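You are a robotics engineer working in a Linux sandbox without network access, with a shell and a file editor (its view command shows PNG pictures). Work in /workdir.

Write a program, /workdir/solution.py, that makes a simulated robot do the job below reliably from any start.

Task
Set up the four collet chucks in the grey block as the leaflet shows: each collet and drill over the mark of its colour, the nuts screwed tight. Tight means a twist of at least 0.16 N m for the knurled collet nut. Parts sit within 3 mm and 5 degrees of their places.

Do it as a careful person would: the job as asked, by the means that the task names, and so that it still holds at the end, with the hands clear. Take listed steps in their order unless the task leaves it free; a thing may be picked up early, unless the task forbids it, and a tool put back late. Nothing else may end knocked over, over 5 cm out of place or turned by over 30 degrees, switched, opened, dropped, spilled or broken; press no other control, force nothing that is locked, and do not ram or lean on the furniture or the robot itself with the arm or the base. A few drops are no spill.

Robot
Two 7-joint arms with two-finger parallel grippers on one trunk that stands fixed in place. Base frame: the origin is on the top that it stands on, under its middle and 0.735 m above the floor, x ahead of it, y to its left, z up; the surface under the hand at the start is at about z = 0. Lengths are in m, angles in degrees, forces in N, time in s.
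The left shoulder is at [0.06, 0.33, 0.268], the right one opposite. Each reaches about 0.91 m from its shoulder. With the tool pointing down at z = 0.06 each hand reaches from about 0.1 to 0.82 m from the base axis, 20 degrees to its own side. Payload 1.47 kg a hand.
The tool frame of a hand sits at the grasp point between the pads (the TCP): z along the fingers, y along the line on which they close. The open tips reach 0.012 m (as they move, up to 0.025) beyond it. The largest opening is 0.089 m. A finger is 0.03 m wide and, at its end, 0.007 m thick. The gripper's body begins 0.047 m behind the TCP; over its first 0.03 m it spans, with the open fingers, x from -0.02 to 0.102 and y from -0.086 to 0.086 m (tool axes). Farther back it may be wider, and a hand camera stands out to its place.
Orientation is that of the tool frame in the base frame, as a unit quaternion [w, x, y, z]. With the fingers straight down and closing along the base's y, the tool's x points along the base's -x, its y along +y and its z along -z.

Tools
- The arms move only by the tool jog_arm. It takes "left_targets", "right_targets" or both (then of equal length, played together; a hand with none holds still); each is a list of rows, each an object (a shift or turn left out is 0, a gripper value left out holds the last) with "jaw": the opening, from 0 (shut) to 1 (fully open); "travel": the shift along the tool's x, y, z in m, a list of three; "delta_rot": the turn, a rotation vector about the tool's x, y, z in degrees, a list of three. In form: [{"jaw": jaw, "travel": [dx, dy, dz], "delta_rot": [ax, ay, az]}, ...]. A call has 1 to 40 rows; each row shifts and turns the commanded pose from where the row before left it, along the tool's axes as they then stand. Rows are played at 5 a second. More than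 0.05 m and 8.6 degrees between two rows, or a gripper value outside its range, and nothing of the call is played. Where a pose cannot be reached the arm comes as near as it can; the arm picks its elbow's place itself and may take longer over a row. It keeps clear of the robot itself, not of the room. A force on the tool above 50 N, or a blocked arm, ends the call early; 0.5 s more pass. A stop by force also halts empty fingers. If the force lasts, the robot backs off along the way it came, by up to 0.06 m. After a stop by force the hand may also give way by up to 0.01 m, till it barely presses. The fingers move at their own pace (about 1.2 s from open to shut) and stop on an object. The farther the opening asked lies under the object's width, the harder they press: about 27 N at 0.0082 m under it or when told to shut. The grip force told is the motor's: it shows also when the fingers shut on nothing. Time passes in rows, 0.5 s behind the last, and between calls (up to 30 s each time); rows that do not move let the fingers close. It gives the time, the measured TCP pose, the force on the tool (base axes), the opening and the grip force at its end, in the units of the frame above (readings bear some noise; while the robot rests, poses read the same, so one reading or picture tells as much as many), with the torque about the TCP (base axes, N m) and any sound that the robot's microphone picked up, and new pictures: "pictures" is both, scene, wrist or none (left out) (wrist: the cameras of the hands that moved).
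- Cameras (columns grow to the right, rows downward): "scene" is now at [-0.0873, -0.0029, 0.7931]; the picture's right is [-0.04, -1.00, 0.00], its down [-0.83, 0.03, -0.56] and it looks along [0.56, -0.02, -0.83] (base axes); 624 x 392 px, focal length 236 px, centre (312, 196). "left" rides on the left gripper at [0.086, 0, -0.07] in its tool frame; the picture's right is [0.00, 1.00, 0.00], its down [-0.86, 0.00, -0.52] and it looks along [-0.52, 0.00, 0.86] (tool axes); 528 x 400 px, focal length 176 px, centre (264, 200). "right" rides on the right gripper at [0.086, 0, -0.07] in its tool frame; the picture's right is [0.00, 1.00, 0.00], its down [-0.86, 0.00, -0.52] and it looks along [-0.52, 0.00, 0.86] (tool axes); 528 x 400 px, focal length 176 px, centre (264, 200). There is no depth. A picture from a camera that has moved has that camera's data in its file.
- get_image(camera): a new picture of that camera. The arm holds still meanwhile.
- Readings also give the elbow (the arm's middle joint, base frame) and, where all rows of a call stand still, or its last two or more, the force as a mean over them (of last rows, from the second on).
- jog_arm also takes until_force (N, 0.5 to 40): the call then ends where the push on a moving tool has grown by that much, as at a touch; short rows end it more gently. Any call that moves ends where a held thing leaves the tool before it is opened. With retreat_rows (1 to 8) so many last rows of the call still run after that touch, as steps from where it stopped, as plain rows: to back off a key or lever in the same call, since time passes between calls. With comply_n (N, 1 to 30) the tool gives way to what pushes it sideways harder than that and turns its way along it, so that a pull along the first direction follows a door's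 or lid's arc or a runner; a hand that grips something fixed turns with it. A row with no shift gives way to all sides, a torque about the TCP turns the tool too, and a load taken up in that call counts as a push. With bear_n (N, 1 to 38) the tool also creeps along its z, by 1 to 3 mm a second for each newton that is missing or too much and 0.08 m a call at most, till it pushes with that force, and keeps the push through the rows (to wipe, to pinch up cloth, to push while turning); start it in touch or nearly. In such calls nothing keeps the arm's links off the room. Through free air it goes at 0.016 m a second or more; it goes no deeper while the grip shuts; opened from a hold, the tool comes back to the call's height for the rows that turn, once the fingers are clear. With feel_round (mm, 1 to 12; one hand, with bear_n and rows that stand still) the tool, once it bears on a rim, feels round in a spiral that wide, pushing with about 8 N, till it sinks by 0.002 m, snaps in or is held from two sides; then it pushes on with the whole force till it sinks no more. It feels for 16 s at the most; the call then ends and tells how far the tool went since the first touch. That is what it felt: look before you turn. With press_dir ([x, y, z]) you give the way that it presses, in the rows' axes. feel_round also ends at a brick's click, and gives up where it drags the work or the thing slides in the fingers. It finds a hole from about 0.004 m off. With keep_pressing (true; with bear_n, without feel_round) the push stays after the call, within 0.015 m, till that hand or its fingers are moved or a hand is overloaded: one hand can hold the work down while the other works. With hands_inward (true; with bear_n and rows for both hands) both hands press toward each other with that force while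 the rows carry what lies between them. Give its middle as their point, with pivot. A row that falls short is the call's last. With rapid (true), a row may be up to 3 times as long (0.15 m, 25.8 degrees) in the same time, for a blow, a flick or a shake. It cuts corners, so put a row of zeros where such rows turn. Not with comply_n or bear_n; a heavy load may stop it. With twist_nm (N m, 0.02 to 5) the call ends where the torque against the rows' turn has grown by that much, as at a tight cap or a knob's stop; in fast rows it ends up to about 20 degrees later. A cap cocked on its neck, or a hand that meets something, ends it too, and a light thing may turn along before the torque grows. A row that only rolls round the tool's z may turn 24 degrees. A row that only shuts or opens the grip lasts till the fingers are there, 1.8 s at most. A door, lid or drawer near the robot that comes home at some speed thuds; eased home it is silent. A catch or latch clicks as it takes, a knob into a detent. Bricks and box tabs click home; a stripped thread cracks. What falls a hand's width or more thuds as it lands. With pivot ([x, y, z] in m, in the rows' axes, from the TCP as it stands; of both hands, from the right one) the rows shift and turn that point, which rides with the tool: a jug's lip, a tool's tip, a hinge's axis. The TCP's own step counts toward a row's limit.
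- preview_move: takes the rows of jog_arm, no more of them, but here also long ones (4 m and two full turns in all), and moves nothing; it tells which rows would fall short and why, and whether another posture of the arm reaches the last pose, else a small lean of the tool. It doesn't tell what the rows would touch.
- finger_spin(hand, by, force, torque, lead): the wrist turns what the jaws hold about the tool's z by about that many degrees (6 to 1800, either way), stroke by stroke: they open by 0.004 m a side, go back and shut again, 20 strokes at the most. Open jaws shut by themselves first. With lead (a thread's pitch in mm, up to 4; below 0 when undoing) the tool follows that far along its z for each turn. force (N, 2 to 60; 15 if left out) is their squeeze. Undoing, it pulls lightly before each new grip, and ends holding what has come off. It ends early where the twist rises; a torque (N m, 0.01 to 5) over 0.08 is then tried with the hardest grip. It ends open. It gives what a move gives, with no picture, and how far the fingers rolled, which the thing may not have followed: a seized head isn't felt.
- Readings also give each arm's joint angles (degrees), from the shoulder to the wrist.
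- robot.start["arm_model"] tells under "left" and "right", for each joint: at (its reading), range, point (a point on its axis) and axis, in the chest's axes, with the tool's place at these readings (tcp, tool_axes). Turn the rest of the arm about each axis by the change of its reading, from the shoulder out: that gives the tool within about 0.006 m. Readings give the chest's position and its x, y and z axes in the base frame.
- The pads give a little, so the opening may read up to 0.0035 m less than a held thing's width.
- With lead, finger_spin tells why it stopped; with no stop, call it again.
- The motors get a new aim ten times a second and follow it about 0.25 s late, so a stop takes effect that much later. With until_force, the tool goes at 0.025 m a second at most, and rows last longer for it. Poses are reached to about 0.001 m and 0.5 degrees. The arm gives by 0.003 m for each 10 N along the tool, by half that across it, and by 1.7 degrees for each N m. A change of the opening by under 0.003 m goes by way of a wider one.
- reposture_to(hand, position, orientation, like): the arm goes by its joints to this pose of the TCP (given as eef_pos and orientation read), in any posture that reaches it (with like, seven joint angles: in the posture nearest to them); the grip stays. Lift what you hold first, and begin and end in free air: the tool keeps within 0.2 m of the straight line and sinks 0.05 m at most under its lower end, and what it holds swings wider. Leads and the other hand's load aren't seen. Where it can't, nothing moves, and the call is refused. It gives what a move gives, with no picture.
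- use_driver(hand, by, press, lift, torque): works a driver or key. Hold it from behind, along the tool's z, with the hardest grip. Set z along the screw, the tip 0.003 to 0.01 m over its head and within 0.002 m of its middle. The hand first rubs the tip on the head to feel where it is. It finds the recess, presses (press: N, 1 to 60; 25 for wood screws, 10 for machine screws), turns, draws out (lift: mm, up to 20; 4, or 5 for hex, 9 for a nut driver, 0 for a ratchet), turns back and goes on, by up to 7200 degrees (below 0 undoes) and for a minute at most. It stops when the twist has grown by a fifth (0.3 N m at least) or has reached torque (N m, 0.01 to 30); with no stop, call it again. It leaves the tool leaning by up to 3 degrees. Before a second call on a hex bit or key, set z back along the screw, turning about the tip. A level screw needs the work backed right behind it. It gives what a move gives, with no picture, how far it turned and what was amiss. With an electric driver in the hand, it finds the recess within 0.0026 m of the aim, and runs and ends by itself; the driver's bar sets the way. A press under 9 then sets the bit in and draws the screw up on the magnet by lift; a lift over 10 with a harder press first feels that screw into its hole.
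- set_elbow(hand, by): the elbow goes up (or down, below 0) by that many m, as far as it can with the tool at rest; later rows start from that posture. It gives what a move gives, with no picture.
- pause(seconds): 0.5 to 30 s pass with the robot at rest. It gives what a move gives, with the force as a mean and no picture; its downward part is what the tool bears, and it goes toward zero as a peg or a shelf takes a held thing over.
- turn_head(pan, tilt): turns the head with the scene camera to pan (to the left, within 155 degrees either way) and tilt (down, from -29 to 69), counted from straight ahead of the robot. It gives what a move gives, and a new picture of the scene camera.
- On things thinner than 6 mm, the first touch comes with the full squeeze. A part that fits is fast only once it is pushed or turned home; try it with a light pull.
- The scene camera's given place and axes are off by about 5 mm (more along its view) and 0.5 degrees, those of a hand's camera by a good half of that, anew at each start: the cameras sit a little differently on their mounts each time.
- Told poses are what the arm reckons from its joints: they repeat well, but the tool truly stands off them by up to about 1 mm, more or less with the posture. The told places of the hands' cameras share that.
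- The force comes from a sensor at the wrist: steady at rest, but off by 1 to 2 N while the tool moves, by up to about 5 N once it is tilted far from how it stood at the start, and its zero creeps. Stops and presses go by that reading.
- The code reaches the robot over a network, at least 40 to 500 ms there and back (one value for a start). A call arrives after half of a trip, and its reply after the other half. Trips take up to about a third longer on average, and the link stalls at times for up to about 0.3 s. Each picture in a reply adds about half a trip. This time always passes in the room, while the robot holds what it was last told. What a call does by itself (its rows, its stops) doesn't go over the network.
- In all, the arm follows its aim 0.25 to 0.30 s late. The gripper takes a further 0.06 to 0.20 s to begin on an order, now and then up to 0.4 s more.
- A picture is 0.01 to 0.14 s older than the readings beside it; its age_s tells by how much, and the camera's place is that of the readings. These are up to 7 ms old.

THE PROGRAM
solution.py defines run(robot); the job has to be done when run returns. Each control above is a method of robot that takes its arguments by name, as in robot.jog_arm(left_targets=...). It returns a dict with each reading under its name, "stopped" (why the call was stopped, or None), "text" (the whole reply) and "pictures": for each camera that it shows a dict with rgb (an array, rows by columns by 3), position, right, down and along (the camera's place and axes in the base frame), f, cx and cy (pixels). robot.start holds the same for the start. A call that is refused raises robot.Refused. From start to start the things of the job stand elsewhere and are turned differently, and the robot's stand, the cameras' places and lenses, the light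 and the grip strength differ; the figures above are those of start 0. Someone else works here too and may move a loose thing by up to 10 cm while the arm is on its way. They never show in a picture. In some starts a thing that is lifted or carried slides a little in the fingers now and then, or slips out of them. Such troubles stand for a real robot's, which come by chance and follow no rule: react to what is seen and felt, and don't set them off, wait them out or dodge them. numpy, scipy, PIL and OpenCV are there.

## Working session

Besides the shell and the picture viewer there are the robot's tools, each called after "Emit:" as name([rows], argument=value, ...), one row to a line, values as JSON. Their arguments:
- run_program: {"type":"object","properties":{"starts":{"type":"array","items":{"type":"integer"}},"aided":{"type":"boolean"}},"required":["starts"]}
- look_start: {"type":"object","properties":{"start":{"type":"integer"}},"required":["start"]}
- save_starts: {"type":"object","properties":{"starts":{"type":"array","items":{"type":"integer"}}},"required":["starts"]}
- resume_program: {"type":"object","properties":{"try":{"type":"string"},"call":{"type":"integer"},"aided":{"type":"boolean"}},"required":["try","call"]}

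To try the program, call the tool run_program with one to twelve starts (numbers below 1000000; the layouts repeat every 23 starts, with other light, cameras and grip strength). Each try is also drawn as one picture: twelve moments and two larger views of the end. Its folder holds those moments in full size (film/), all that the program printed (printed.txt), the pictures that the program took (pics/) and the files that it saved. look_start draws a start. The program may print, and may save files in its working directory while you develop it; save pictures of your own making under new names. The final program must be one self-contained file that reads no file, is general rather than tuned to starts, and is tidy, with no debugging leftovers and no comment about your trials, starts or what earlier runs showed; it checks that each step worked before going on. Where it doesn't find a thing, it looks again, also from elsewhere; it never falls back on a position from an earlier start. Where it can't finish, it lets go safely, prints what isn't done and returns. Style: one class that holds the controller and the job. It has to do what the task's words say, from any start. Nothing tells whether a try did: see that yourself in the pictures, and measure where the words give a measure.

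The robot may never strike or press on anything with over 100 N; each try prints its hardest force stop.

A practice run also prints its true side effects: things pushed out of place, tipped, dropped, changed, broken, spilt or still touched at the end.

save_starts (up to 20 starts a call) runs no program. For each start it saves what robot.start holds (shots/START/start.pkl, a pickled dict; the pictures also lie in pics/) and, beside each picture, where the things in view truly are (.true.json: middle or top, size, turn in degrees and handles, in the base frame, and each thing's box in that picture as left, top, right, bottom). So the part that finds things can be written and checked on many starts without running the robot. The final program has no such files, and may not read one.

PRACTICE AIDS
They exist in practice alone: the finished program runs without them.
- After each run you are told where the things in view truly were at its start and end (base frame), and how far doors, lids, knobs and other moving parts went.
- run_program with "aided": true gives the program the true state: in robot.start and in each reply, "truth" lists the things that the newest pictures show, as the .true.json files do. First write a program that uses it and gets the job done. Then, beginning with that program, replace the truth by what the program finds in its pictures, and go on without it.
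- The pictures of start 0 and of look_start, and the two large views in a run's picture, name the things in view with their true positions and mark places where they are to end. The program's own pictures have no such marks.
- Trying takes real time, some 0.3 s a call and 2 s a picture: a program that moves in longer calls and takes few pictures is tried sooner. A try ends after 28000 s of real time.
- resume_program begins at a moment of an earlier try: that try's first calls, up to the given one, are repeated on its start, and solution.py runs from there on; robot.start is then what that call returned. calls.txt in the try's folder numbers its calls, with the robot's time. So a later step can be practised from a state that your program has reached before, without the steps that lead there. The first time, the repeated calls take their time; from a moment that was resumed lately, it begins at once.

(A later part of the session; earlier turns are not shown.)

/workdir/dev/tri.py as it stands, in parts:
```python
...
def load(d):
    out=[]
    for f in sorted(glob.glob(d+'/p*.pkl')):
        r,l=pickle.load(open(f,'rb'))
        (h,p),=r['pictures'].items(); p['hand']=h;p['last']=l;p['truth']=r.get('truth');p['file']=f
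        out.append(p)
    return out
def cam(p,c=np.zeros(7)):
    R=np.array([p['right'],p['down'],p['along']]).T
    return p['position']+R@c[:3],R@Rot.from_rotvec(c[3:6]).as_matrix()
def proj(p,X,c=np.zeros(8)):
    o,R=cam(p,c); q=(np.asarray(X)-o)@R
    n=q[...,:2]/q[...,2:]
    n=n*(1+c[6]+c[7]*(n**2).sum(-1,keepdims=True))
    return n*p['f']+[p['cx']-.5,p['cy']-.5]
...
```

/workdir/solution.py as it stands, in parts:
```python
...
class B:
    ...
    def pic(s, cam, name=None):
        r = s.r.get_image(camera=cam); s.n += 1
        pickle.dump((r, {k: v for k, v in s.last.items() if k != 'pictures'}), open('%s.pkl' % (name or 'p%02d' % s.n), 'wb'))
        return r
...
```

```bash
cd /workdir; cat > /tmp/a.py <<'E'
import sys; sys.path.insert(0,'/workdir/dev')
from tri import *
from PIL import Image,ImageDraw
P=load('runs/005_start0');Q=load('runs/008_start0');c=pickle.load(open('dev/cal0.pkl','rb'))['leftall'][:8]
def over(p,xy,circ,half=38,s=8):
    ctr=proj(p,[*xy,np.mean([z for r,z in circ])],c).round().astype(int)
    im=Image.fromarray((255*(p['rgb']/255.)**.6).astype(np.uint8)).crop((ctr[0]-half,ctr[1]-half,ctr[0]+half,ctr[1]+half)).resize((608,608),Image.BICUBIC);s=304/half
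    d=ImageDraw.Draw(im);a=np.radians(np.arange(0,360,15))
    for (r,z),col in zip(circ,['cyan','magenta','lime','orange','white','red','blue']):
        for u,v in (proj(p,np.stack([xy[0]+r*np.cos(a),xy[1]+r*np.sin(a),z+0*a],1),c)-ctr+half+.5)*s: d.ellipse([u-1.5,v-1.5,u+1.5,v+1.5],fill=col)
    return np.array(im)
nut=[(.0105,.023),(.018,.023),(.021,.019),(.021,0)]
col=[(.004,.035),(.0105,.035),(.013,.030),(.013,.0245),(.009,0)]
ch=[(.013,.092),(.016,.091),(.016,.076),(.017,.056),(.025,.056),(.025,.044)]
Image.fromarray(np.vstack([np.hstack([over(P[10],(.543,.04),nut),over(P[12],(.556,.148),nut,50),over(P[11],(.539,.255),col,30)]),np.hstack([over(P[12],(.539,.255),col),over(Q[16],(.4096,.1525),ch+[(.0105,.105)],60),over(Q[12],(.4096,.1525),ch,30)])])).save('pics/a.png')
E
python /tmp/a.py
```

```text
(no output)
```

View /workdir/pics/a.png

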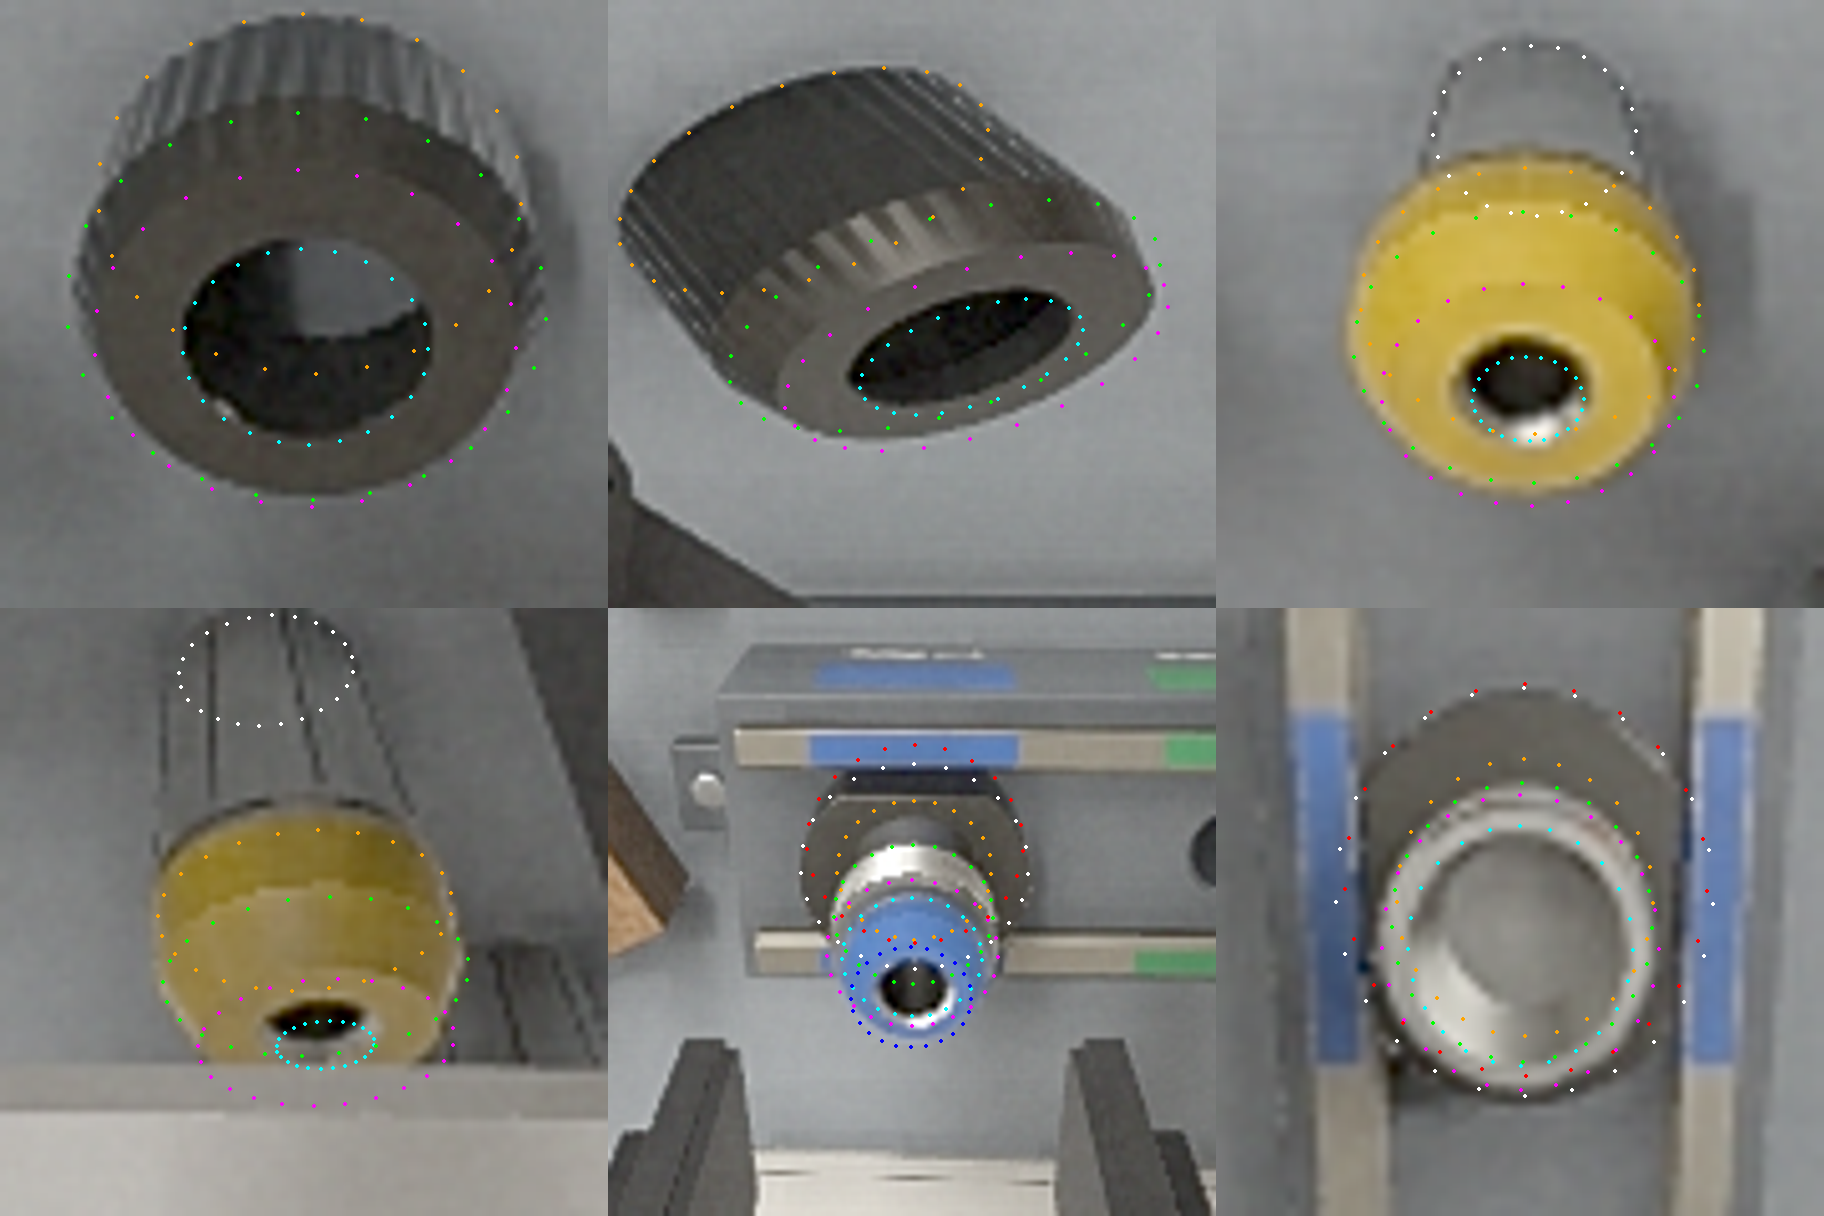

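```bash
cd /workdir; mkdir -p src; cat > src/00_head.py <<'E'
"""Sets up four collet chucks in their block: chucks, collets, drills, then the nuts, screwed tight.

A hand pose is [x, y, z, yaw, lean]: the point between the fingertips, the turn about the vertical
(180 puts the hand camera on the far side) and the lean about the line on which the fingers close.
"""
import itertools

import cv2
import numpy as np
from scipy import ndimage
from scipy.optimize import least_squares
from scipy.spatial.transform import Rotation

SIDE = {"left": 1, "right": -1}
OTHER = {"left": "right", "right": "left"}
FULL_GAP = 0.0888
TIP = np.array([0.0, 0.0, 0.0245])
UP = np.array([0.0, 0.0, 1.0])

COLOURS = ("red", "yellow", "green", "blue")
HUE = {"red": 1.0, "yellow": 47.0, "green": 133.0, "blue": 220.0}
CONTRAST = {"red": (1.0, -0.7, -0.3), "yellow": (0.5, 0.5, -1.0), "green": (-0.8, 1.0, -0.2),
            "blue": (-0.8, -0.2, 1.0), "light": (0.34, 0.33, 0.33), "dark": (-0.34, -0.33, -0.33)}

# Measures of the block, in its own frame: y runs along the row of holes.
PITCH = 0.075
RAIL_TOP = 0.0515
MARK_OFFSET, MARK_LENGTH, MARK_WIDTH = 0.02625, 0.044, 0.0065
BLOCK_HALF = (0.037, 0.152)

# Measures of the parts, from the foot up.
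DRILL_RADIUS = {"red": 0.003, "yellow": 0.004, "green": 0.005, "blue": 0.006}
DRILL_LENGTH = {"red": 0.090, "yellow": 0.096, "green": 0.102, "blue": 0.108}


class Trouble(Exception):
    """A step did not work out."""


def about(axis, degrees):
    return Rotation.from_euler(axis, degrees, degrees=True).as_matrix()


def tool_axes(yaw, lean):
    return about("z", yaw) @ np.diag([-1.0, 1.0, -1.0]) @ about("y", lean)


def wrapped(degrees, period=360.0):
    return (degrees + period / 2) % period - period / 2


def unit(vectors):
    return vectors / (np.linalg.norm(vectors, axis=-1, keepdims=True) + 1e-12)


def raised(pose, by):
    return np.add(pose, [0, 0, by, 0, 0])


def at_height(pose, z):
    return np.array([pose[0], pose[1], z, pose[3], pose[4]])


class ChuckSetter:
    """The controller of both arms and the job."""

    def __init__(self, robot):
        self.robot = robot
        self.state = robot.start
        self.aim = {hand: self.measured(hand) for hand in SIDE}
        self.pose = {hand: self.measured_pose(hand) for hand in SIDE}
        self.mount = {hand: np.zeros(6) for hand in SIDE}
        self.held = {hand: None for hand in SIDE}
        self.block = None
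        self.order = COLOURS
        self.parts = []
        self.boxes = {}
        self.leaflet = None
        self.done = set()

E
cat > src/10_motion.py <<'E'
    # ------------------------------------------------------------------ arms

    def measured(self, hand):
        """The TCP's position and the tool's axes as the arm tells them."""
        w, x, y, z = self.state[hand + "_orientation"]
        return np.array(self.state[hand + "_eef_pos"]), Rotation.from_quat([x, y, z, w]).as_matrix()

    def measured_pose(self, hand):
        """The hand pose, its yaw counted as far round as the wrist is wound."""
        position, axes = self.measured(hand)
        tip = position + axes @ TIP
        yaw = np.degrees(np.arctan2(-axes[0, 1], axes[1, 1]))
        wound = self.easy_yaw(hand, tip) + SIDE[hand] * self.state[hand + "_joint angles"][6]
        return np.array([*tip, wound + wrapped(yaw - wound), np.degrees(np.arctan2(axes[2, 0], -axes[2, 2]))])

    def gap(self, hand):
        return self.state[hand + "_finger_gap"]

    def force(self, hand):
        return np.array(self.state[hand + "_contact_force"])

    def shoulder(self, hand):
        return np.array([0.06, 0.33 * SIDE[hand], 0.268])

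    def easy_yaw(self, hand, place):
        """The yaw at which the last wrist joint stands in the middle of its range."""
        dx, dy = np.asarray(place)[:2] - self.shoulder(hand)[:2]
        return 180.0 + np.degrees(np.arctan2(dy, dx))

    def stretch(self, hand, pose):
        """The distance from the shoulder to the wrist that a pose needs."""
        along = tool_axes(*pose[3:])[:, 2]
        reach = pose[:3] - 0.2715 * along - self.shoulder(hand)
        return np.linalg.norm(reach - 0.076 * unit(reach - (reach @ along) * along))

    def reaches(self, hand, pose):
        return 0.12 < self.stretch(hand, pose) < 0.63 and abs(pose[3] - self.easy_yaw(hand, pose)) < 140

    def jog(self, hand, rows, **options):
        """Plays rows; returns why they were stopped, if they were."""
        for first in range(0, len(rows), 40):
            self.state = self.robot.jog_arm(**{hand + "_targets": rows[first:first + 40]}, **options)
            if self.state["stopped"]:
                break
        return self.state["stopped"]

    def rows_through(self, hand, poses, step, turn):
        """Rows that lead through the poses, with the hand pose at the end of each."""
        position, axes = self.aim[hand]
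        rows, track = [], [self.pose[hand]]
        for goal in poses:
            start, change = track[-1], np.asarray(goal, float) - track[-1]
            swing = np.hypot(*change[3:])
            count = int(np.ceil(max(np.linalg.norm(change[:3]) / step, swing / turn, 1) - 1e-6))
            for pose in start + change * np.linspace(0, 1, count + 1)[1:, None]:
                goal_axes = tool_axes(*pose[3:])
                shift = pose[:3] - goal_axes @ TIP - position
                rotation = Rotation.from_matrix(axes.T @ goal_axes).as_rotvec(degrees=True)
                pieces = int(max(np.linalg.norm(shift) / 0.049, np.linalg.norm(rotation) / 8.55)) + 1
                for _ in range(pieces):
                    rows.append({"travel": (axes.T @ shift / pieces).tolist(), "delta_rot": (rotation / pieces).tolist()})
                    axes = axes @ Rotation.from_rotvec(rotation / pieces, degrees=True).as_matrix()
                position = position + shift
                track.append(pose)
        return rows, np.array(track)

    def move(self, hand, *poses, step=0.04, turn=8.0, gap=None, **options):
        """Moves through the poses in straight lines; returns whether a stop that was asked for ended it."""
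        rows, track = self.rows_through(hand, poses, step, turn)
        if gap is not None:
            rows[0]["jaw"] = min(1.0, gap / FULL_GAP)
        stopped = self.jog(hand, rows, **options)
        reached = self.measured_pose(hand)
        pose = track[-1]
        if stopped:
            fine = ndimage.zoom(track, (20, 1), order=1)
            pose = fine[np.argmin(np.linalg.norm((fine - reached) * [1, 1, 1, 0.002, 0.002], axis=1))]
        short = np.linalg.norm(reached[:3] - pose[:3]) > 0.006 or np.abs(reached[3:] - pose[3:]).max() > 4
        if short or (stopped and "the measured one" in stopped):
            self.pose[hand], self.aim[hand] = reached, self.measured(hand)
        else:
            axes = tool_axes(*pose[3:])
            self.pose[hand], self.aim[hand] = pose, (pose[:3] - axes @ TIP, axes)
        if stopped and "asked" not in stopped:
            raise Trouble(stopped)
        if short and not options:
            raise Trouble("the %s hand fell short of its aim" % hand)
        return bool(stopped)

    def set_gap(self, hand, gap):
        """Opens or shuts the fingers and returns the opening that they came to."""
        self.jog(hand, [{"jaw": min(1.0, gap / FULL_GAP)}])
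        return self.gap(hand)

    def lower(self, hand, z, force, step=0.003):
        """Lowers the fingertips to a height or to a touch, and returns the height reached."""
        self.move(hand, at_height(self.pose[hand], z), step=step, until_force=force)
        return self.measured_pose(hand)[2]

    # ------------------------------------------------------------------ room for the hands

    @staticmethod
    def finger_boxes(gap):
        """Boxes (low and high corner, tool frame) that enclose both fingers with their links."""
        pad = gap / 2
        tip = np.interp(gap, [0.026, 0.042, 0.06, FULL_GAP], [0.0253, 0.024, 0.0212, 0.012])
        knuckle = np.interp(gap, [0.0, 0.02, 0.05, FULL_GAP], [0.054, 0.063, 0.076, 0.086])
        boxes = [[(-0.015, pad, tip - 0.037), (0.015, pad + 0.007, tip)],
                 [(-0.008, pad + 0.007, tip - 0.045), (0.008, pad + 0.014, tip - 0.008)],
                 [(-0.0135, min(pad, 0.028), -0.05), (0.0135, pad + 0.019, tip - 0.037)]]
        for share in (0.25, 0.5, 0.75, 1.0):
            y = pad + 0.019 + share * (knuckle - pad - 0.019)
            boxes.append([(-0.006, y - 0.009, -0.07), (0.006, y, tip - 0.038 - 0.029 * share)])
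        boxes = np.array(boxes)
        return np.concatenate([boxes, boxes * [1, -1, 1]])

    def hand_points(self, gap):
        """Points on the edges and undersides of the fingers, the gripper's body and the camera."""
        body = [[(-0.021, -0.053, -0.06), (0.028, 0.053, -0.047)], [(-0.03, -0.053, -0.15), (0.036, 0.053, -0.068)],
                [(-0.057, -0.018, -0.12), (-0.03, 0.018, -0.08)], [(0.07, -0.022, -0.1), (0.104, 0.022, -0.064)]]
        points = []
        for low, high in [*self.finger_boxes(gap), *np.array(body)]:
            spacing = 0.004 if np.abs(high - low)[1] < 0.03 else 0.008
            lines = [np.linspace(a, b, int(abs(b - a) / spacing) + 2) for a, b in zip(low, high)]
            grid = np.stack(np.meshgrid(*lines, indexing="ij"), -1)
            points += [grid[:, :, -1], grid[[0, 0, -1, -1], [0, -1, 0, -1]]]
        return np.concatenate([p.reshape(-1, 3) for p in points]) - TIP

    def clearance(self, points, spare=()):
        """The least distance of the points from everything known that stands on the table."""
        def to_prism(beside, top):
            above = points[:, 2] - top
            return np.where((beside > 0) & (above > 0), np.hypot(beside, above), np.maximum(beside, above)).min()

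        least = [1.0]
        for centre, yaw, half, top in self.boxes.values():
            local = np.abs((points[:, :2] - centre) @ about("z", yaw)[:2, :2]) - half
            least.append(to_prism(local.max(axis=1), top))
        for part in self.parts:
            if not any(part is other for other in (*spare, *self.held.values())):
                for x, y, radius, top in self.columns(part):
                    least.append(to_prism(np.hypot(points[:, 0] - x, points[:, 1] - y) - radius, top))
        return min(least)

    def columns(self, part):
        """Upright cylinders (x, y, radius, top) that enclose a part."""
        kind, (x, y, z) = part["kind"], part["foot"]
        if kind == "drill":
            return [(x, y, DRILL_RADIUS[part["colour"]], z + DRILL_LENGTH[part["colour"]])]
        steps = {"chuck": [(0.025, 0.05), (0.016, 0.086)], "collet": [(0.013, 0.035)], "nut": [(0.021, 0.023)]}
        return [(x, y, radius, z + top) for radius, top in steps[kind]]

    def room(self, pose, points, spare=()):
        return self.clearance(pose[:3] + points @ tool_axes(*pose[3:]).T, spare)

    def best_pose(self, hand, poses, gap, spare=(), enough=0.008):
        """Of the poses, in their order, the first with enough room, else the one with the most."""
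        points = self.hand_points(gap)
        best, most = None, 0.0015
        for pose in poses:
            pose = np.asarray(pose, float)
            if self.reaches(hand, pose):
                room = self.room(pose, points, spare)
                if room >= enough:
                    return pose
                if room > most:
                    best, most = pose, room
        return best

    def travel(self, hand, goal, gap=None):
        """Goes up, across and down to a pose, high enough for the hand and what it holds."""
        start, goal = self.pose[hand], np.asarray(goal, float)
        points = self.hand_points(max(self.gap(hand), gap or 0))[::3]
        if self.held[hand]:
            points = np.concatenate([points, self.held[hand]["outline"]])
        way = [start, goal]
        behind = self.block[0] - 0.02 if self.block is not None else 0.0
        if abs(goal[1] - start[1]) > 0.15 and min(start[0], goal[0]) < behind:
            near, far = (start, goal) if start[0] < goal[0] else (goal, start)
            way.insert(1, np.array([behind, *(0.8 * near + 0.2 * far)[1:]]))
        stages = []
        for a, b in zip(way, way[1:]):
            count = int(max(np.linalg.norm((b - a)[:2]) / 0.012, np.hypot(*(b - a)[3:]) / 10)) + 2
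            stages += [at_height(p, 0)[:3] + points @ tool_axes(*p[3:]).T for p in np.linspace(a, b, count)]
        swept = np.concatenate(stages)
        height = max(start[2], goal[2])
        while self.clearance(swept + height * UP) < 0.012 and height < 0.33:
            height += 0.008
        poses = [at_height(pose, height) for pose in way]
        if height - start[2] > 0.001:
            poses.insert(0, poses[0])
        if height - goal[2] > 0.001:
            poses += [poses[-1], goal]
        self.move(hand, *poses, step=0.025 if self.held[hand] else 0.04, gap=gap)

    def park(self, hand):
        """Takes a hand to its own side, out of the way of the other."""
        middle = 0.0 if self.block is None else self.block[1]
        y = max(middle + 0.36, 0.33) if hand == "left" else min(middle - 0.36, -0.31)
        goal = np.array([0.46, y, 0.23, 180.0, 0.0])
        if np.abs(goal - self.pose[hand]).max() > 0.02:
            self.travel(hand, goal, gap=None if self.held[hand] else 0.03)

    def unwind(self):
        """Turns both wrists back from the ends of their range, the right hand away from its side."""
        for hand in SIDE:
            pose = self.pose[hand]
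            towards = np.sign(180.0 - pose[3])
            self.move(hand, pose + [0, 0, 0, 25 * towards, 0],
                      [0.46, 0.31 * SIDE[hand], 0.26, pose[3] + 70 * towards, 0],
                      [0.46, 0.31 * SIDE[hand], 0.23, 180.0, 0])

E
cat > src/20_vision.py <<'E'
    # ------------------------------------------------------------------ pictures

    def look(self, hand):
        """A new picture of a hand camera."""
        return self.view_of(hand, self.robot.get_image(camera=hand)["pictures"][hand])

    def view_of(self, hand, picture):
        """A picture with its colours balanced on the gripper's white body, and what the gripper hides."""
        rgb = np.asarray(picture["rgb"], np.float32)
        rows, columns = rgb.shape[:2]
        white = np.median(rgb[-35:, columns // 3:2 * columns // 3].reshape(-1, 3), axis=0)
        view = {"hand": hand, "rgb": rgb * (white.mean() / white), "tool": self.measured(hand),
                "position": np.array(picture["position"], float),
                "axes": np.array([picture["right"], picture["down"], picture["along"]], float).T,
                "f": picture["f"], "centre": np.array([picture["cx"], picture["cy"]]) - 0.5}
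        position, axes = view["tool"]
        hidden = np.zeros((rows, columns), np.uint8)
        for box in self.finger_boxes(self.gap(hand)):
            corners = np.array(list(itertools.product(*box.T)))
            self.fill(hidden, self.project(view, position + corners @ axes.T))
        hidden[int(self.project(view, position + axes @ [0.027, 0, -0.047])[1]):] = 1
        hidden[[0, -1]] = hidden[:, [0, -1]] = 1
        view["free"] = 1.0 - cv2.dilate(hidden, np.ones((5, 5), np.uint8)).astype(np.float32)
        return view

    @staticmethod
    def fill(mask, pixels):
        cv2.fillConvexPoly(mask, cv2.convexHull(np.clip(pixels, -3000, 3000).round().astype(np.int32)), 1)

    def camera(self, view, mount=None):
        """The camera's true place and axes, given how it sits on its mount."""
        mount = self.mount[view["hand"]] if mount is None else mount
        return view["position"] + view["axes"] @ mount[:3], view["axes"] @ cv2.Rodrigues(mount[3:])[0]

    def project(self, view, points, mount=None):
        origin, axes = self.camera(view, mount)
        local = (points - origin) @ axes
        return view["centre"] + view["f"] * local[..., :2] / np.maximum(local[..., 2:], 0.005)

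    def on_level(self, view, pixels, z):
        """Where the rays through the pixels meet a level plane."""
        origin, axes = self.camera(view)
        flat = (np.asarray(pixels, float) - view["centre"]) / view["f"]
        rays = flat @ axes[:, :2].T + axes[:, 2]
        return origin + rays * (z - origin[2]) / np.minimum(rays[..., 2:], -1e-3)

    @staticmethod
    def sample(image, pixels):
        return ndimage.map_coordinates(image, [pixels[..., 1], pixels[..., 0]], order=1)

    def plan_view(self, view, image, xs, ys, z):
        """An image of the view laid on a level plane, with x along its rows and y along its columns."""
        x, y = np.meshgrid(xs, ys, indexing="ij")
        pixels = self.project(view, np.stack([x, y, np.full_like(x, z)], -1)).astype(np.float32)
        return cv2.remap(image.astype(np.float32), pixels[..., 0], pixels[..., 1], cv2.INTER_LINEAR)

    def channel(self, view, name):
        if name not in view:
            view[name] = view["rgb"] @ np.float32(CONTRAST[name])
        return view[name]

    def painted(self, view, colour):
        """Which pixels show one of the four marking colours."""
        hue, saturation, value = cv2.split(cv2.cvtColor(view["rgb"] / 255, cv2.COLOR_RGB2HSV))
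        spread, least = {"red": (13, 0.42), "yellow": (9, 0.55), "green": (30, 0.3), "blue": (16, 0.42)}[colour]
        return (np.abs(wrapped(hue - HUE[colour])) < spread) & (saturation > least) & (value > 0.14) & (view["free"] > 0)

    def find_edges(self, view, edges, reach, mount=None):
        """Searches across the projected model edges; returns the edges' pixels, normals and strengths."""
        pixels = self.project(view, edges["at"], mount)
        along = self.project(view, edges["at"] + 1e-4 * edges["along"], mount) - pixels
        normals = unit(along[:, ::-1] * [1, -1])
        outward = self.project(view, edges["at"] + 1e-4 * edges["out"], mount) - pixels
        normals *= np.where((outward * normals).sum(1) < 0, -1, 1)[:, None]
        offsets = np.arange(-reach - 1.5, reach + 1.51, 0.25)
        probes = pixels[:, None] + normals[:, None] * offsets[:, None]
        falls = np.zeros(probes.shape[:2])
        for name in set(edges["channel"]):
            chosen = edges["channel"] == name
            profile = self.sample(self.channel(view, "light" if name == "any" else name), probes[chosen])
            fall = -4 * ndimage.gaussian_filter1d(profile, 2.4, axis=1, order=1, mode="nearest")
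            falls[chosen] = np.abs(fall) if name == "any" else fall
        before, middle, after = falls[:, 5:-7], falls[:, 6:-6], falls[:, 7:-5]
        offsets = offsets[6:-6]
        peaks = np.where((middle >= before) & (middle > after) & (middle > 0), middle, 0)
        peaks *= self.sample(view["free"], probes[:, 6:-6]) > 0.99
        best = np.arange(len(pixels)), np.argmax(np.sqrt(peaks) * np.exp(-0.5 * (offsets / reach) ** 2), axis=1)
        bend = np.minimum(before[best] - 2 * middle[best] + after[best], -1e-6)
        found = offsets[best[1]] + 0.25 * np.clip(0.5 * (before[best] - after[best]) / bend, -1, 1)
        return pixels + normals * found[:, None], normals, peaks[best]

    def fit(self, views, model, guess, reaches=(5, 3, 2), slack=None, faintest=2.5):
        """Fits a model to the edges in the views.

        model(values, view) gives the edges and the camera's mount. The result is the values, the share of the
        edges in sight that were found where the model has them, and their number.
        """
        values = np.array(guess, float)
        slack = np.full(len(values), 1.0) if slack is None else np.asarray(slack)
        for reach in reaches:
            matches, sought = [], 0
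            for view in views:
                edges, mount = model(values, view)
                pixels, normals, strength = self.find_edges(view, edges, reach, mount)
                in_sight = edges["seen"] & (self.sample(view["free"], self.project(view, edges["at"], mount)) > 0.99)
                good = in_sight & (strength > faintest)
                matches.append((view, good, pixels[good], normals[good]))
                sought += in_sight.sum()

            def misfit(trial):
                errors = [(trial - guess) / slack]
                for view, good, pixels, normals in matches:
                    edges, mount = model(trial, view)
                    errors.append(((self.project(view, edges["at"][good], mount) - pixels) * normals).sum(1))
                return np.concatenate(errors)

            result = least_squares(misfit, values, loss="cauchy", f_scale=0.2 * reach, x_scale="jac", max_nfev=12)
            values = result.x
        count = int((np.abs(result.fun[len(values):]) < 0.8).sum())
        return values, count / max(sought, 1), count

    # ------------------------------------------------------------------ the block

    def station(self, colour, block=None):
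        """Where the hole with the mark of a colour is."""
        x, y, yaw = self.block if block is None else block
        return np.array([x, y]) + about("z", yaw)[:2, 1] * PITCH * (self.order.index(colour) - 1.5)

    def mark_edges(self, block):
        """The outlines of the eight colour marks on the rails."""
        at, out, channel = [], [], []
        for (index, colour), rail, edge in itertools.product(enumerate(self.order), (-1, 1), (-1, 1)):
            x, y = rail * MARK_OFFSET, (index - 1.5) * PITCH
            at += [(x + edge * MARK_WIDTH / 2, y + t * MARK_LENGTH / 20, RAIL_TOP) for t in range(-8, 9, 2)]
            at += [(x + t * MARK_WIDTH / 12, y + edge * MARK_LENGTH / 2, RAIL_TOP) for t in (-3, -1, 1, 3)]
            out += [(edge, 0, 0)] * 9 + [(0, edge, 0)] * 4
            channel += [colour] * 13
        axes = about("z", block[2])
        out = np.array(out) @ axes.T
        return {"at": np.array(at) @ axes.T + [block[0], block[1], 0], "out": out, "along": np.cross(UP, out),
                "channel": np.array(channel), "seen": np.ones(len(at), bool)}

    def spot_block(self, view):
        """Searches a view for two rows of four colour marks; returns the block's pose and its colours."""
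        cell, margin = 0.002, 72
        xs, ys = np.arange(0.08, 0.76, cell), np.arange(-0.48, 0.48, cell)
        maps = np.array([cv2.GaussianBlur(self.plan_view(view, self.painted(view, colour), xs, ys, RAIL_TOP), (0, 0), 1.2)
                         for colour in COLOURS])
        rows, columns = len(xs) - 2 * margin, len(ys) - 2 * margin
        best, found = 0.25, None
        for yaw in np.arange(-90, 90, 2.0):
            axes = about("z", yaw)[:2, :2]
            votes = np.zeros((4, 4, rows, columns), np.float32)
            for index, rail, t in itertools.product(range(4), (-1, 1), (-0.4, 0, 0.4)):
                spot = axes @ [rail * MARK_OFFSET, (index - 1.5) * PITCH + t * MARK_LENGTH]
                i, j = np.round(spot / cell).astype(int) + margin
                votes[index] += maps[:, i:i + rows, j:j + columns] / 6
            score = np.sqrt(votes.max(axis=1)).mean(axis=0) ** 2
            i, j = np.unravel_index(score.argmax(), score.shape)
            order = tuple(COLOURS[k] for k in votes[:, :, i, j].argmax(axis=1))
            if score[i, j] > best and len(set(order)) == 4 and votes[:, :, i, j].max(axis=1).min() > 0.1:
                best, found = score[i, j], (np.array([xs[i + margin], ys[j + margin], yaw]), order)
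        return found

    def find_block(self):
        for x, y, z in ((0.40, 0.03, 0.23), (0.46, 0.14, 0.27), (0.40, -0.07, 0.27)):
            self.move("left", [x, y, z, 180, 0], gap=FULL_GAP)
            view = self.look("left")
            found = self.spot_block(view)
            if found:
                self.order = found[1]
                self.set_block(found[0])
                return view
        raise Trouble("the block was not found")

    def set_block(self, block):
        self.block = np.array(block)
        self.boxes["block"] = (self.block[:2], self.block[2], np.array(BLOCK_HALF), RAIL_TOP)
        self.boxes["lugs"] = (self.block[:2], self.block[2], np.array([0.013, BLOCK_HALF[1] + 0.02]), 0.012)

    def calibrate(self, hand):
        """Finds how a camera sits on its mount, and the block's exact pose, from views all round the marks."""
        views = []
        for along, z, yaw in ((0.05, 0.15, 175), (0.0, 0.10, 105), (-0.06, 0.09, 150), (0.06, 0.09, 210), (0.0, 0.10, 255)):
            x, y = self.block[:2] + about("z", self.block[2])[:2, 1] * along
            self.travel(hand, [x, y, z + 0.03, yaw, 0], gap=FULL_GAP)
            views.append(self.look(hand))
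        values, share, count = self.fit(views, lambda v, view: (self.mark_edges(v[:3]), v[3:]), [*self.block, *np.zeros(6)],
                                        reaches=(12, 8, 5, 3, 2, 2), slack=[1, 1, 100] + [0.01] * 3 + [0.02] * 3, faintest=5)
        if share < 0.5:
            raise Trouble("the %s camera could not be calibrated on the block's marks" % hand)
        self.set_block(values[:3])
        self.mount[hand] = values[3:]
        self.note("calibrated", hand, values[:2] * 1000, values[2], values[3:6] * 1000, np.degrees(values[6:]), share, count)
        return views

    def station_in(self, view, colour):
        """A hole's place as this view shows it, which takes out the arm's own error in this posture."""
        block, share, count = self.fit([view], lambda v, _: (self.mark_edges(v), None), self.block, reaches=(3, 2),
                                       slack=[0.002, 0.002, 0.3], faintest=5)
        self.note("station", colour, (self.station(colour, block) - self.station(colour)) * 1000, share, count)
        return self.station(colour, block if count > 30 else None)

    def note(self, *things):
        pass

E
cat > dev/aided_job.py <<'E'
    def run(self):
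        self.unwind()
        self.find_block()
        self.truth_all()
        self.calibrate('left'); 
        for p in ([0.47,0.3,0.2,180,0],[0.34,0.32,0.2,180,0]): self.travel('left',np.array(p)+[0,self.block[1]-0.04,0,0,0]); self.tag='survey';self.look('left')
        self.park('left')
        self.calibrate('right')
        for p in ([0.46,-0.2,0.2,180,0],[0.40,-0.28,0.2,180,0]): self.travel('right',np.array(p)+[0,self.block[1]-0.04,0,0,0]); self.tag='survey';self.look('right')
        self.truth_all()
        def yaws(c,w=130): return sorted(np.arange(c-w,c+w+1,10),key=lambda y:abs(y-c))
        def pick(h,part,z,lean,gap,cand,hover):
            for i in range(4):
                self.truth_all()
                f=part['foot'].copy()
                g=self.best_pose(h,[[f[0],f[1],f[2]+z,y,lean] for y in cand],gap,spare=[part])
                if g is None: raise Trouble('no grasp')
                self.travel(h,raised(g,hover),gap=gap); self.tag='hover '+part['kind']; self.look(h); self.truth_all()
                if np.linalg.norm(part['foot']-f)>0.002: self.note('MOVED at hover',part['kind'],f,part['foot']); continue
                self.lower(h,g[2],4,0.005); self.tag='around '+part['kind']; self.look(h); self.truth_all()
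                if np.linalg.norm(part['foot']-f)>0.002: self.note('MOVED at grasp',part['kind'],f,part['foot']); self.move(h,raised(g,hover)); continue
                break
            w=self.set_gap(h,0); self.tag='gripped '+part['kind']; self.look(h); self.truth_all()
            p,R=self.measured(h); part['in']=R.T@(part['foot']-p)-TIP
            r=self.columns(part)[0][2]
            part['outline']=np.array([part['in']+R.T@[r*np.cos(a),r*np.sin(a),0] for a in np.arange(0,6.3,.5)])
            self.held[h]=part; self.note('picked',part['kind'],part['colour'],g,w,part['in']*1000)
            self.move(h,raised(g,0.04),step=0.012)
            return g
        def check(h,part,colour):
            self.tag='carried '+part['kind']; v=self.look(h); self.truth_all()
            p,R=self.measured(h); d=R.T@(part['foot']-p)-TIP-part['in']
            self.note('  inhand',d*1000,part['tilt'],self.gap(h))
            if np.linalg.norm(d)>0.0018 or part['tilt']>1.5: self.note('SLIP')
            if np.linalg.norm(d)>0.02: raise Trouble('lost')
            return self.station_in(v,colour)-(R@d)[:2]*(np.linalg.norm(d)>0.0018)
        def release(h,part,gap,up):
            self.set_gap(h,gap); self.held[h]=None; part['placed']=True
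            self.move(h,raised(self.pose[h],up),step=0.02); self.tag='placed '+part['kind']; self.look(h); self.truth_all()
            self.note('  placed',part['foot'],part['tilt'],part['yaw'])
        h='right'
        for colour in self.order[::-1]:
            part=max([p for p in self.parts if p['kind']=='chuck' and not p.get('placed')],key=lambda p:p['foot'][1])
            turn=wrapped(self.block[2]+90-part['yaw'],180)
            g=pick(h,part,0.058,0,0.05,yaws(195-turn/2,30),0.045)
            s=self.station(colour); self.travel(h,[*s,0.058+0.06,g[3]+turn,0])
            s=check(h,part,colour); self.move(h,[*s,0.058+0.05,g[3]+turn,0],step=0.004)
            z=self.lower(h,0.058,6); self.note('  z',z-0.058)
            release(h,part,0.05,0.05)
        self.park(h); h='left'
        for colour in self.order:
            part,=[p for p in self.parts if p['kind']=='collet' and p['colour']==colour]
            g=pick(h,part,0.0245,0,0.042,yaws(180),0.03)
            s=self.station(colour); self.travel(h,[*s,0.0245+0.105,170,0])
            s=check(h,part,colour); self.move(h,[*s,0.0245+0.096,170,0],step=0.004)
            z=self.lower(h,0.088,3); self.note('  z',z-0.0245)
            release(h,part,0.042,0.03)
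        for colour in self.order:
            part,=[p for p in self.parts if p['kind']=='drill' and p['colour']==colour]
            g=pick(h,part,0.055,0,0.024,[y for y in yaws(180) if abs(wrapped(y-self.row,180))>25],0.07)
            s=self.station(colour); self.travel(h,[*s,0.055+0.12,170,0])
            s=check(h,part,colour)
            y=self.best_pose(h,[[*s,0.125,y,0] for y in yaws(150,60)],0.024,spare=[p for p in self.parts if p['kind']!='drill'])[3]
            self.move(h,[*s,0.055+0.12,y,0],[*s,0.055+0.109,y,0],step=0.004)
            z=self.lower(h,0.119,3,0.002); self.note('  z',z-0.055,y)
            release(h,part,0.024,0.07)
        for colour in self.order[::-1]:
            part=max([p for p in self.parts if p['kind']=='nut' and not p.get('placed')],key=lambda p:p['foot'][1])
            s=self.station(colour)
            n='left' if s[1]+part['foot'][1]>0 else 'right'
            if n!=h: self.park(h); h=n
            g=pick(h,part,0.0095,-26,0.058,yaws(180),0.045)
            self.travel(h,[*s,0.0095+0.085+DRILL_LENGTH[colour],180,-26])
            s=check(h,part,colour); self.move(h,[*s,0.0095+0.075+DRILL_LENGTH[colour],180,-26],step=0.004)
            self.lower(h,0.12,3,0.005); z=self.lower(h,0.09,3,0.002); self.note('  z',z-0.0095)
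            self.set_gap(h,0.05); self.held[h]=None; part['placed']=True
            self.tag='placed nut'; self.look(h); self.truth_all(); self.note('  placed',part['foot'],part['tilt'],part['yaw'])
            self.screw(h,part,s)
        self.park(h)

    def screw(self,h,part,s):
        P=lambda y:np.array([*s,0.089,y,-40])
        pts=self.hand_points(0.05)
        own=[p for p in self.parts if p['kind']!='drill' and np.linalg.norm(p['foot'][:2]-s)<0.02]
        lo=hi=180+self.block[2]
        ok=lambda y:self.reaches(h,P(y)) and self.stretch(h,P(y))>0.3 and self.room(P(y),pts,own)>0.004 and abs(y-180)<85
        while ok(lo-1): lo-=1
        while ok(hi+1): hi+=1
        self.note('  sweep',lo,hi)
        self.move(h,P(180),step=0.004)
        def twist():
            p,R=self.measured(h); return self.state[h+'_ft_torque'][2]+np.cross(p-[*s,0],self.force(h))[2]
        tot=0
        for i in range(40):
            self.move(h,P(hi)); t0=twist(); self.set_gap(h,0); f0=self.force(h); t1=twist()
            if tot+hi-lo<1030:
                st=self.move(h,P(lo),twist_nm=0.2)
                self.note('    stroke',round(tot),f0,self.force(h),t0,t1,twist(),self.gap(h),st)
            else:
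                y=hi
                while y>lo and abs(twist()-t0)<self.limit:
                    y=max(lo,y-max(4,1040-(tot+hi-y))); self.move(h,P(y)); self.note('      fine',tot+hi-y,self.force(h),twist()-t0,self.gap(h))
            tot+=hi-self.pose[h][3]; t=twist()
            self.set_gap(h,0.05)
            if abs(t-twist())>self.limit*0.85 or tot>1200: break
        self.note('  screwed',tot,t-twist())
        self.move(h,P(180)); self.tag='tight nut'; self.look(h); self.truth_all(); self.note('  tight',part['foot'],part['tilt'],part['yaw'])
        self.move(h,P(180)+[0.045,0,0.03,0,0],step=0.015)

    limit=0.35; tag=''; count=0
    def note(self,*a):
        print('%6.1f'%self.state['time_s'],*[np.round(x,4).tolist() if isinstance(x,(np.ndarray,float,np.floating)) else x for x in a])
    def jog(self,hand,rows,**o):
        for first in range(0, len(rows), 40):
            self.state = self.robot.jog_arm(**{hand + "_targets": rows[first:first + 40]}, **o)
            for l in self.state['text'].split('\n'):
                if not l.startswith(('left_','right_','chest','head','time_s','left joints allow','right joints allow','stops so','hardest')) and 'as was asked' not in l: self.note('   >',l[:250])
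            e=self.state['right_elbow']; l=self.state['left_elbow']
            self.ext=np.minimum(getattr(self,'ext',np.ones(3)),[e[1] if self.block is not None else 1,e[0],l[0]])
            if self.held[hand] and 'truth' in self.state:
                part=self.held[hand]; self.last_truth=self.state['truth']; self.truth_all(); p,R=self.measured(hand); d=R.T@(part['foot']-p)-TIP-part['in']
                if np.linalg.norm(d)>0.002: self.note('     shift',d*1000,part['tilt'],self.gap(hand),self.state[hand+'_finger_force'],self.force(hand),p)
            if self.state["stopped"]: break
        return self.state["stopped"]
    def look(self,hand):
        r=self.robot.get_image(camera=hand); self.last_truth=r['truth']; self.count+=1
        self.truth_all()
        import pickle
        pickle.dump(dict(hand=hand,tag=self.tag,pic={k:v for k,v in r['pictures'][hand].items()},truth=r['truth'],state={k:v for k,v in self.state.items() if k not in('pictures','truth','text')},mount=self.mount[hand],block=self.block,parts=self.parts),open('v%03d.pkl'%self.count,'wb'))
        self.tag=''
        return self.view_of(hand,r['pictures'][hand])
    def truth_all(self):
        C={'six':'red','eight':'yellow','ten':'green','twelve':'blue'}
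        if not hasattr(self,'seen0'): self.seen0=1; T=self.robot.start['truth']+self.last_truth
        else: T=self.last_truth
        rest=[];used=[]
        for t in T:
            kind=t['name'].split()[-1]; c=np.array(t['centre'])
            if kind in('board','block'):
                self.boxes[t['name']]=(c[:2],t['yaw'],np.array(t['size'][:2])/2,t['foot_top_z'][1]); continue
            if kind=='leaflet': self.leaf=t; continue
            if kind not in('chuck','collet','drill','nut'): self.note('other',t); continue
            colour=C.get(t['name'].split()[0]); d=dict(kind=kind,colour=colour,foot=c-[0,0,t['size'][2]/2],yaw=t['yaw'],tilt=t['tilt'])
            if kind=='drill' and not hasattr(self,'row'): self.row=t['yaw']
            m=[p for p in self.parts if p['kind']==kind and p['colour']==colour and (colour or np.linalg.norm(p['foot']-d['foot'])<0.015)]
            if m: m[0].update(d); used.append(id(m[0]))
            elif colour or sum(p['kind']==kind for p in self.parts)<4: self.parts.append(d); used.append(id(d))
            else: rest.append(d)
        for d in rest:
            m=[p for p in self.parts if p['kind']==d['kind'] and id(p) not in used]
            if m:
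                p=min(m,key=lambda p:np.linalg.norm(p['foot']-d['foot'])-any(p is q for q in self.held.values())); p.update(d); used.append(id(p))


def run(robot):
    job=ChuckSetter(robot)
    try: job.run()
    except Trouble as e:
        print('TROUBLE',e,job.state['text'][-600:]); job.state=robot.pause(seconds=2); robot.get_image(camera='scene')
    print('elbow extremes',job.ext,getattr(job,'leaf',None))
E
cat src/00_head.py src/10_motion.py src/20_vision.py dev/aided_job.py > solution.py; python -c "import solution"
```

```text
(no output)
```

Emit:
run_program(starts=[0], aided=true)

```text
start 0: the program ran to its end; ended at 934 s after 508 calls; force stops 0; side effects: none; picture: runs/012_start0/film.png
truly, at the start (base frame, m): collet chuck middle [0.496, -0.284, 0.048], turned -176.0 degrees; six millimetre collet middle [0.476, 0.22, 0.018], turned 105.0 degrees; six millimetre drill middle [0.377, 0.282, 0.05], turned 116.0 degrees; collet chuck middle [0.462, -0.207, 0.048], turned 134.0 degrees; eight millimetre collet middle [0.539, 0.255, 0.018], turned 128.0 degrees; eight millimetre drill middle [0.343, 0.351, 0.053], turned 116.0 degrees; collet chuck middle [0.422, -0.316, 0.048], turned -146.0 degrees; ten millimetre collet middle [0.537, 0.426, 0.018], turned 56.0 degrees; ten millimetre drill middle [0.394, 0.248, 0.056], turned 116.0 degrees; collet chuck middle [0.389, -0.24, 0.048], turned 79.0 degrees; twelve millimetre collet middle [0.536, 0.309, 0.018], turned 114.0 degrees; twelve millimetre drill middle [0.36, 0.317, 0.059], turned 116.0 degrees; knurled collet nut middle [0.538, -0.102, 0.012], turned 16.0 degrees; knurled collet nut middle [0.482, -0.032, 0.012], turned 26.0 degrees; knurled collet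 nut middle [0.543, 0.04, 0.012], turned -29.0 degrees; knurled collet nut middle [0.556, 0.148, 0.012], turned 22.0 degrees
truly, at the end (base frame, m): collet chuck middle [0.41, 0.002, 0.049], turned -91.0 degrees; six millimetre collet middle [0.41, -0.072, 0.088], turned 95.0 degrees; six millimetre drill middle [0.41, -0.072, 0.115], turned 106.0 degrees; collet chuck middle [0.41, 0.153, 0.049], turned 88.0 degrees; eight millimetre collet middle [0.41, 0.002, 0.088], turned 148.0 degrees; eight millimetre drill middle [0.41, 0.002, 0.118], turned 105.0 degrees; collet chuck middle [0.41, -0.072, 0.049], turned -90.0 degrees; ten millimetre drill middle [0.41, 0.078, 0.121], turned 84.0 degrees; collet chuck middle [0.41, 0.078, 0.049], turned 88.0 degrees; twelve millimetre drill middle [0.41, 0.153, 0.124], turned 84.0 degrees; knurled collet nut middle [0.538, -0.102, 0.012], turned 16.0 degrees; knurled collet nut middle [0.41, 0.002, 0.095], turned 52.0 degrees; knurled collet nut middle [0.41, 0.078, 0.094], turned -30.0 degrees; knurled collet nut middle [0.41, 0.153, 0.094], turned 20.0 degrees; leaflet middle [0.169, 0.009, 0.133], turned 88.0 degrees; drill block middle [0.368, 0.3, 0.016], turned 116.0 degrees
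0876
 795.8      shift [2.1457, 0.262, 0.9298] 0 0.0499 0.0 [0.1, 0.3, 0.5] [0.4195, 0.0023, 0.1201]
 795.8   placed [0.41, 0.002, 0.0865] 0 25.0
 795.8   sweep 158.7908 199.7908
 804.0     stroke 0 [0.0, 0.5, 0.7] [0.5, 1.8, 0.5] 0.022 0.0271 0.0586 0.0416 False
 811.8     stroke 41 [0.0, 0.1, 0.6] [1.5, 2.8, 0.3] 0.0003 0.0114 0.0858 0.0416 False
 819.6     stroke 82 [0.3, 0.5, 0.6] [1.1, 3.1, 0.4] 0.0468 0.0253 0.0575 0.0408 False
 827.1     stroke 123 [0.4, 0.3, 0.5] [1.3, 3.4, 0.5] 0.0233 0.0219 0.0614 0.0419 False
 834.8     stroke 164 [0.1, 0.2, 0.6] [1.5, 3.5, 0.4] 0.0453 0.032 0.0703 0.0416 False
 842.2     stroke 205 [0.4, 0.3, 0.5] [1.5, 3.2, 0.4] 0.0239 0.0119 0.0787 0.0413 False
 850.3     stroke 246 [0.1, -0.1, 0.6] [1.4, 2.5, 0.1] 0.0018 0.0182 0.0487 0.0419 False
 857.8     stroke 287 [-0.2, -2.0, 1.3] [1.4, 3.8, 0.2] 0.0553 0.0464 0.0612 0.0413 False
 865.2     stroke 328 [-0.2, -2.1, 1.4] [2.4, 3.4, 0.4] 0.0352 0.0456 0.0712 0.0416 False
 873.0     stroke 369 [2.5, 0.0, 0.4] [3.5, 2.2, 0.2] 0.0124 0.0675 0.0541 0.0419 False
 880.4     stroke 410 [1.7, -1.7, 0.7] [2.7, 3.5, 0.2] 0.0552 0.0223 0.0801 0.0408 False
 887.9     stroke 451 [2.3, -1.7, 0.9] [2.7, 3.4, 0.2] 0.0232 0.0097 0.0798 0.0416 False
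 895.9     stroke 492 [1.8, -1.8, 0.8] [2.1, 3.3, 0.5] 0.0566 0.0425 0.044 0.0416 False
 902.9     stroke 533 [1.9, -1.4, 0.6] [4.0, 3.1, 0.4] 0.023 0.0163 0.0717 0.0403 False
 911.3     stroke 574 [1.6, -1.8, 0.8] [3.5, 3.3, 0.2] 0.0246 0.0141 0.0704 0.0419 False
 919.3     stroke 615 [1.6, -1.9, 0.8] [3.4, 3.1, 0.5] -0.0349 0.0236 0.0856 0.0416 False
 927.4     stroke 656 [1.2, -1.9, 0.9] [3.6, 3.9, 0.5] 0.0442 0.026 0.0521 0.0408 False
TROUBLE the right hand fell short of its aim t angles: [-12.7, -13.1, 3.0, 126.6, 0.2, 66.4, -9.6]
left_elbow: [0.0459, 0.324, 0.5653]
right_eef_pos: [0.418, 0.0079, 0.1056]
right_orientation: [0.056, 0.926, 0.16, -0.337]
right_contact_force: [0.3, 0.4, 0.6]
right_ft_torque: [-0.05, -0.02, 0.02]
right_finger_gap: 0.0504
right_finger_force: 0.1
right_joint angles: [23.4, 46.4, 20.9, 74.6, 0.1, 98.3, 23.7]
right_elbow: [0.2778, -0.2148, 0.4352]
right joints allow a turn about the tool's z of: [170.0, -230.0]
chest position: [0.0001, -0.0001, 0.268]
chest axes: [[1.0, 0.0, 0.0], [0.0, 1.0, 0.0], [0.0, 0.0, 1.0]]
head pan, tilt: [-2.3, 56.3]
elbow extremes [-0.339  -0.0229 -0.0809] {'name': 'leaflet', 'centre': [0.168, 0.01, 0.133], 'size': [0.42, 0.193, 0.265], 'yaw': 88.0, 'tilt': 0, 'foot_top_z': [0.0, 0.265]}
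```

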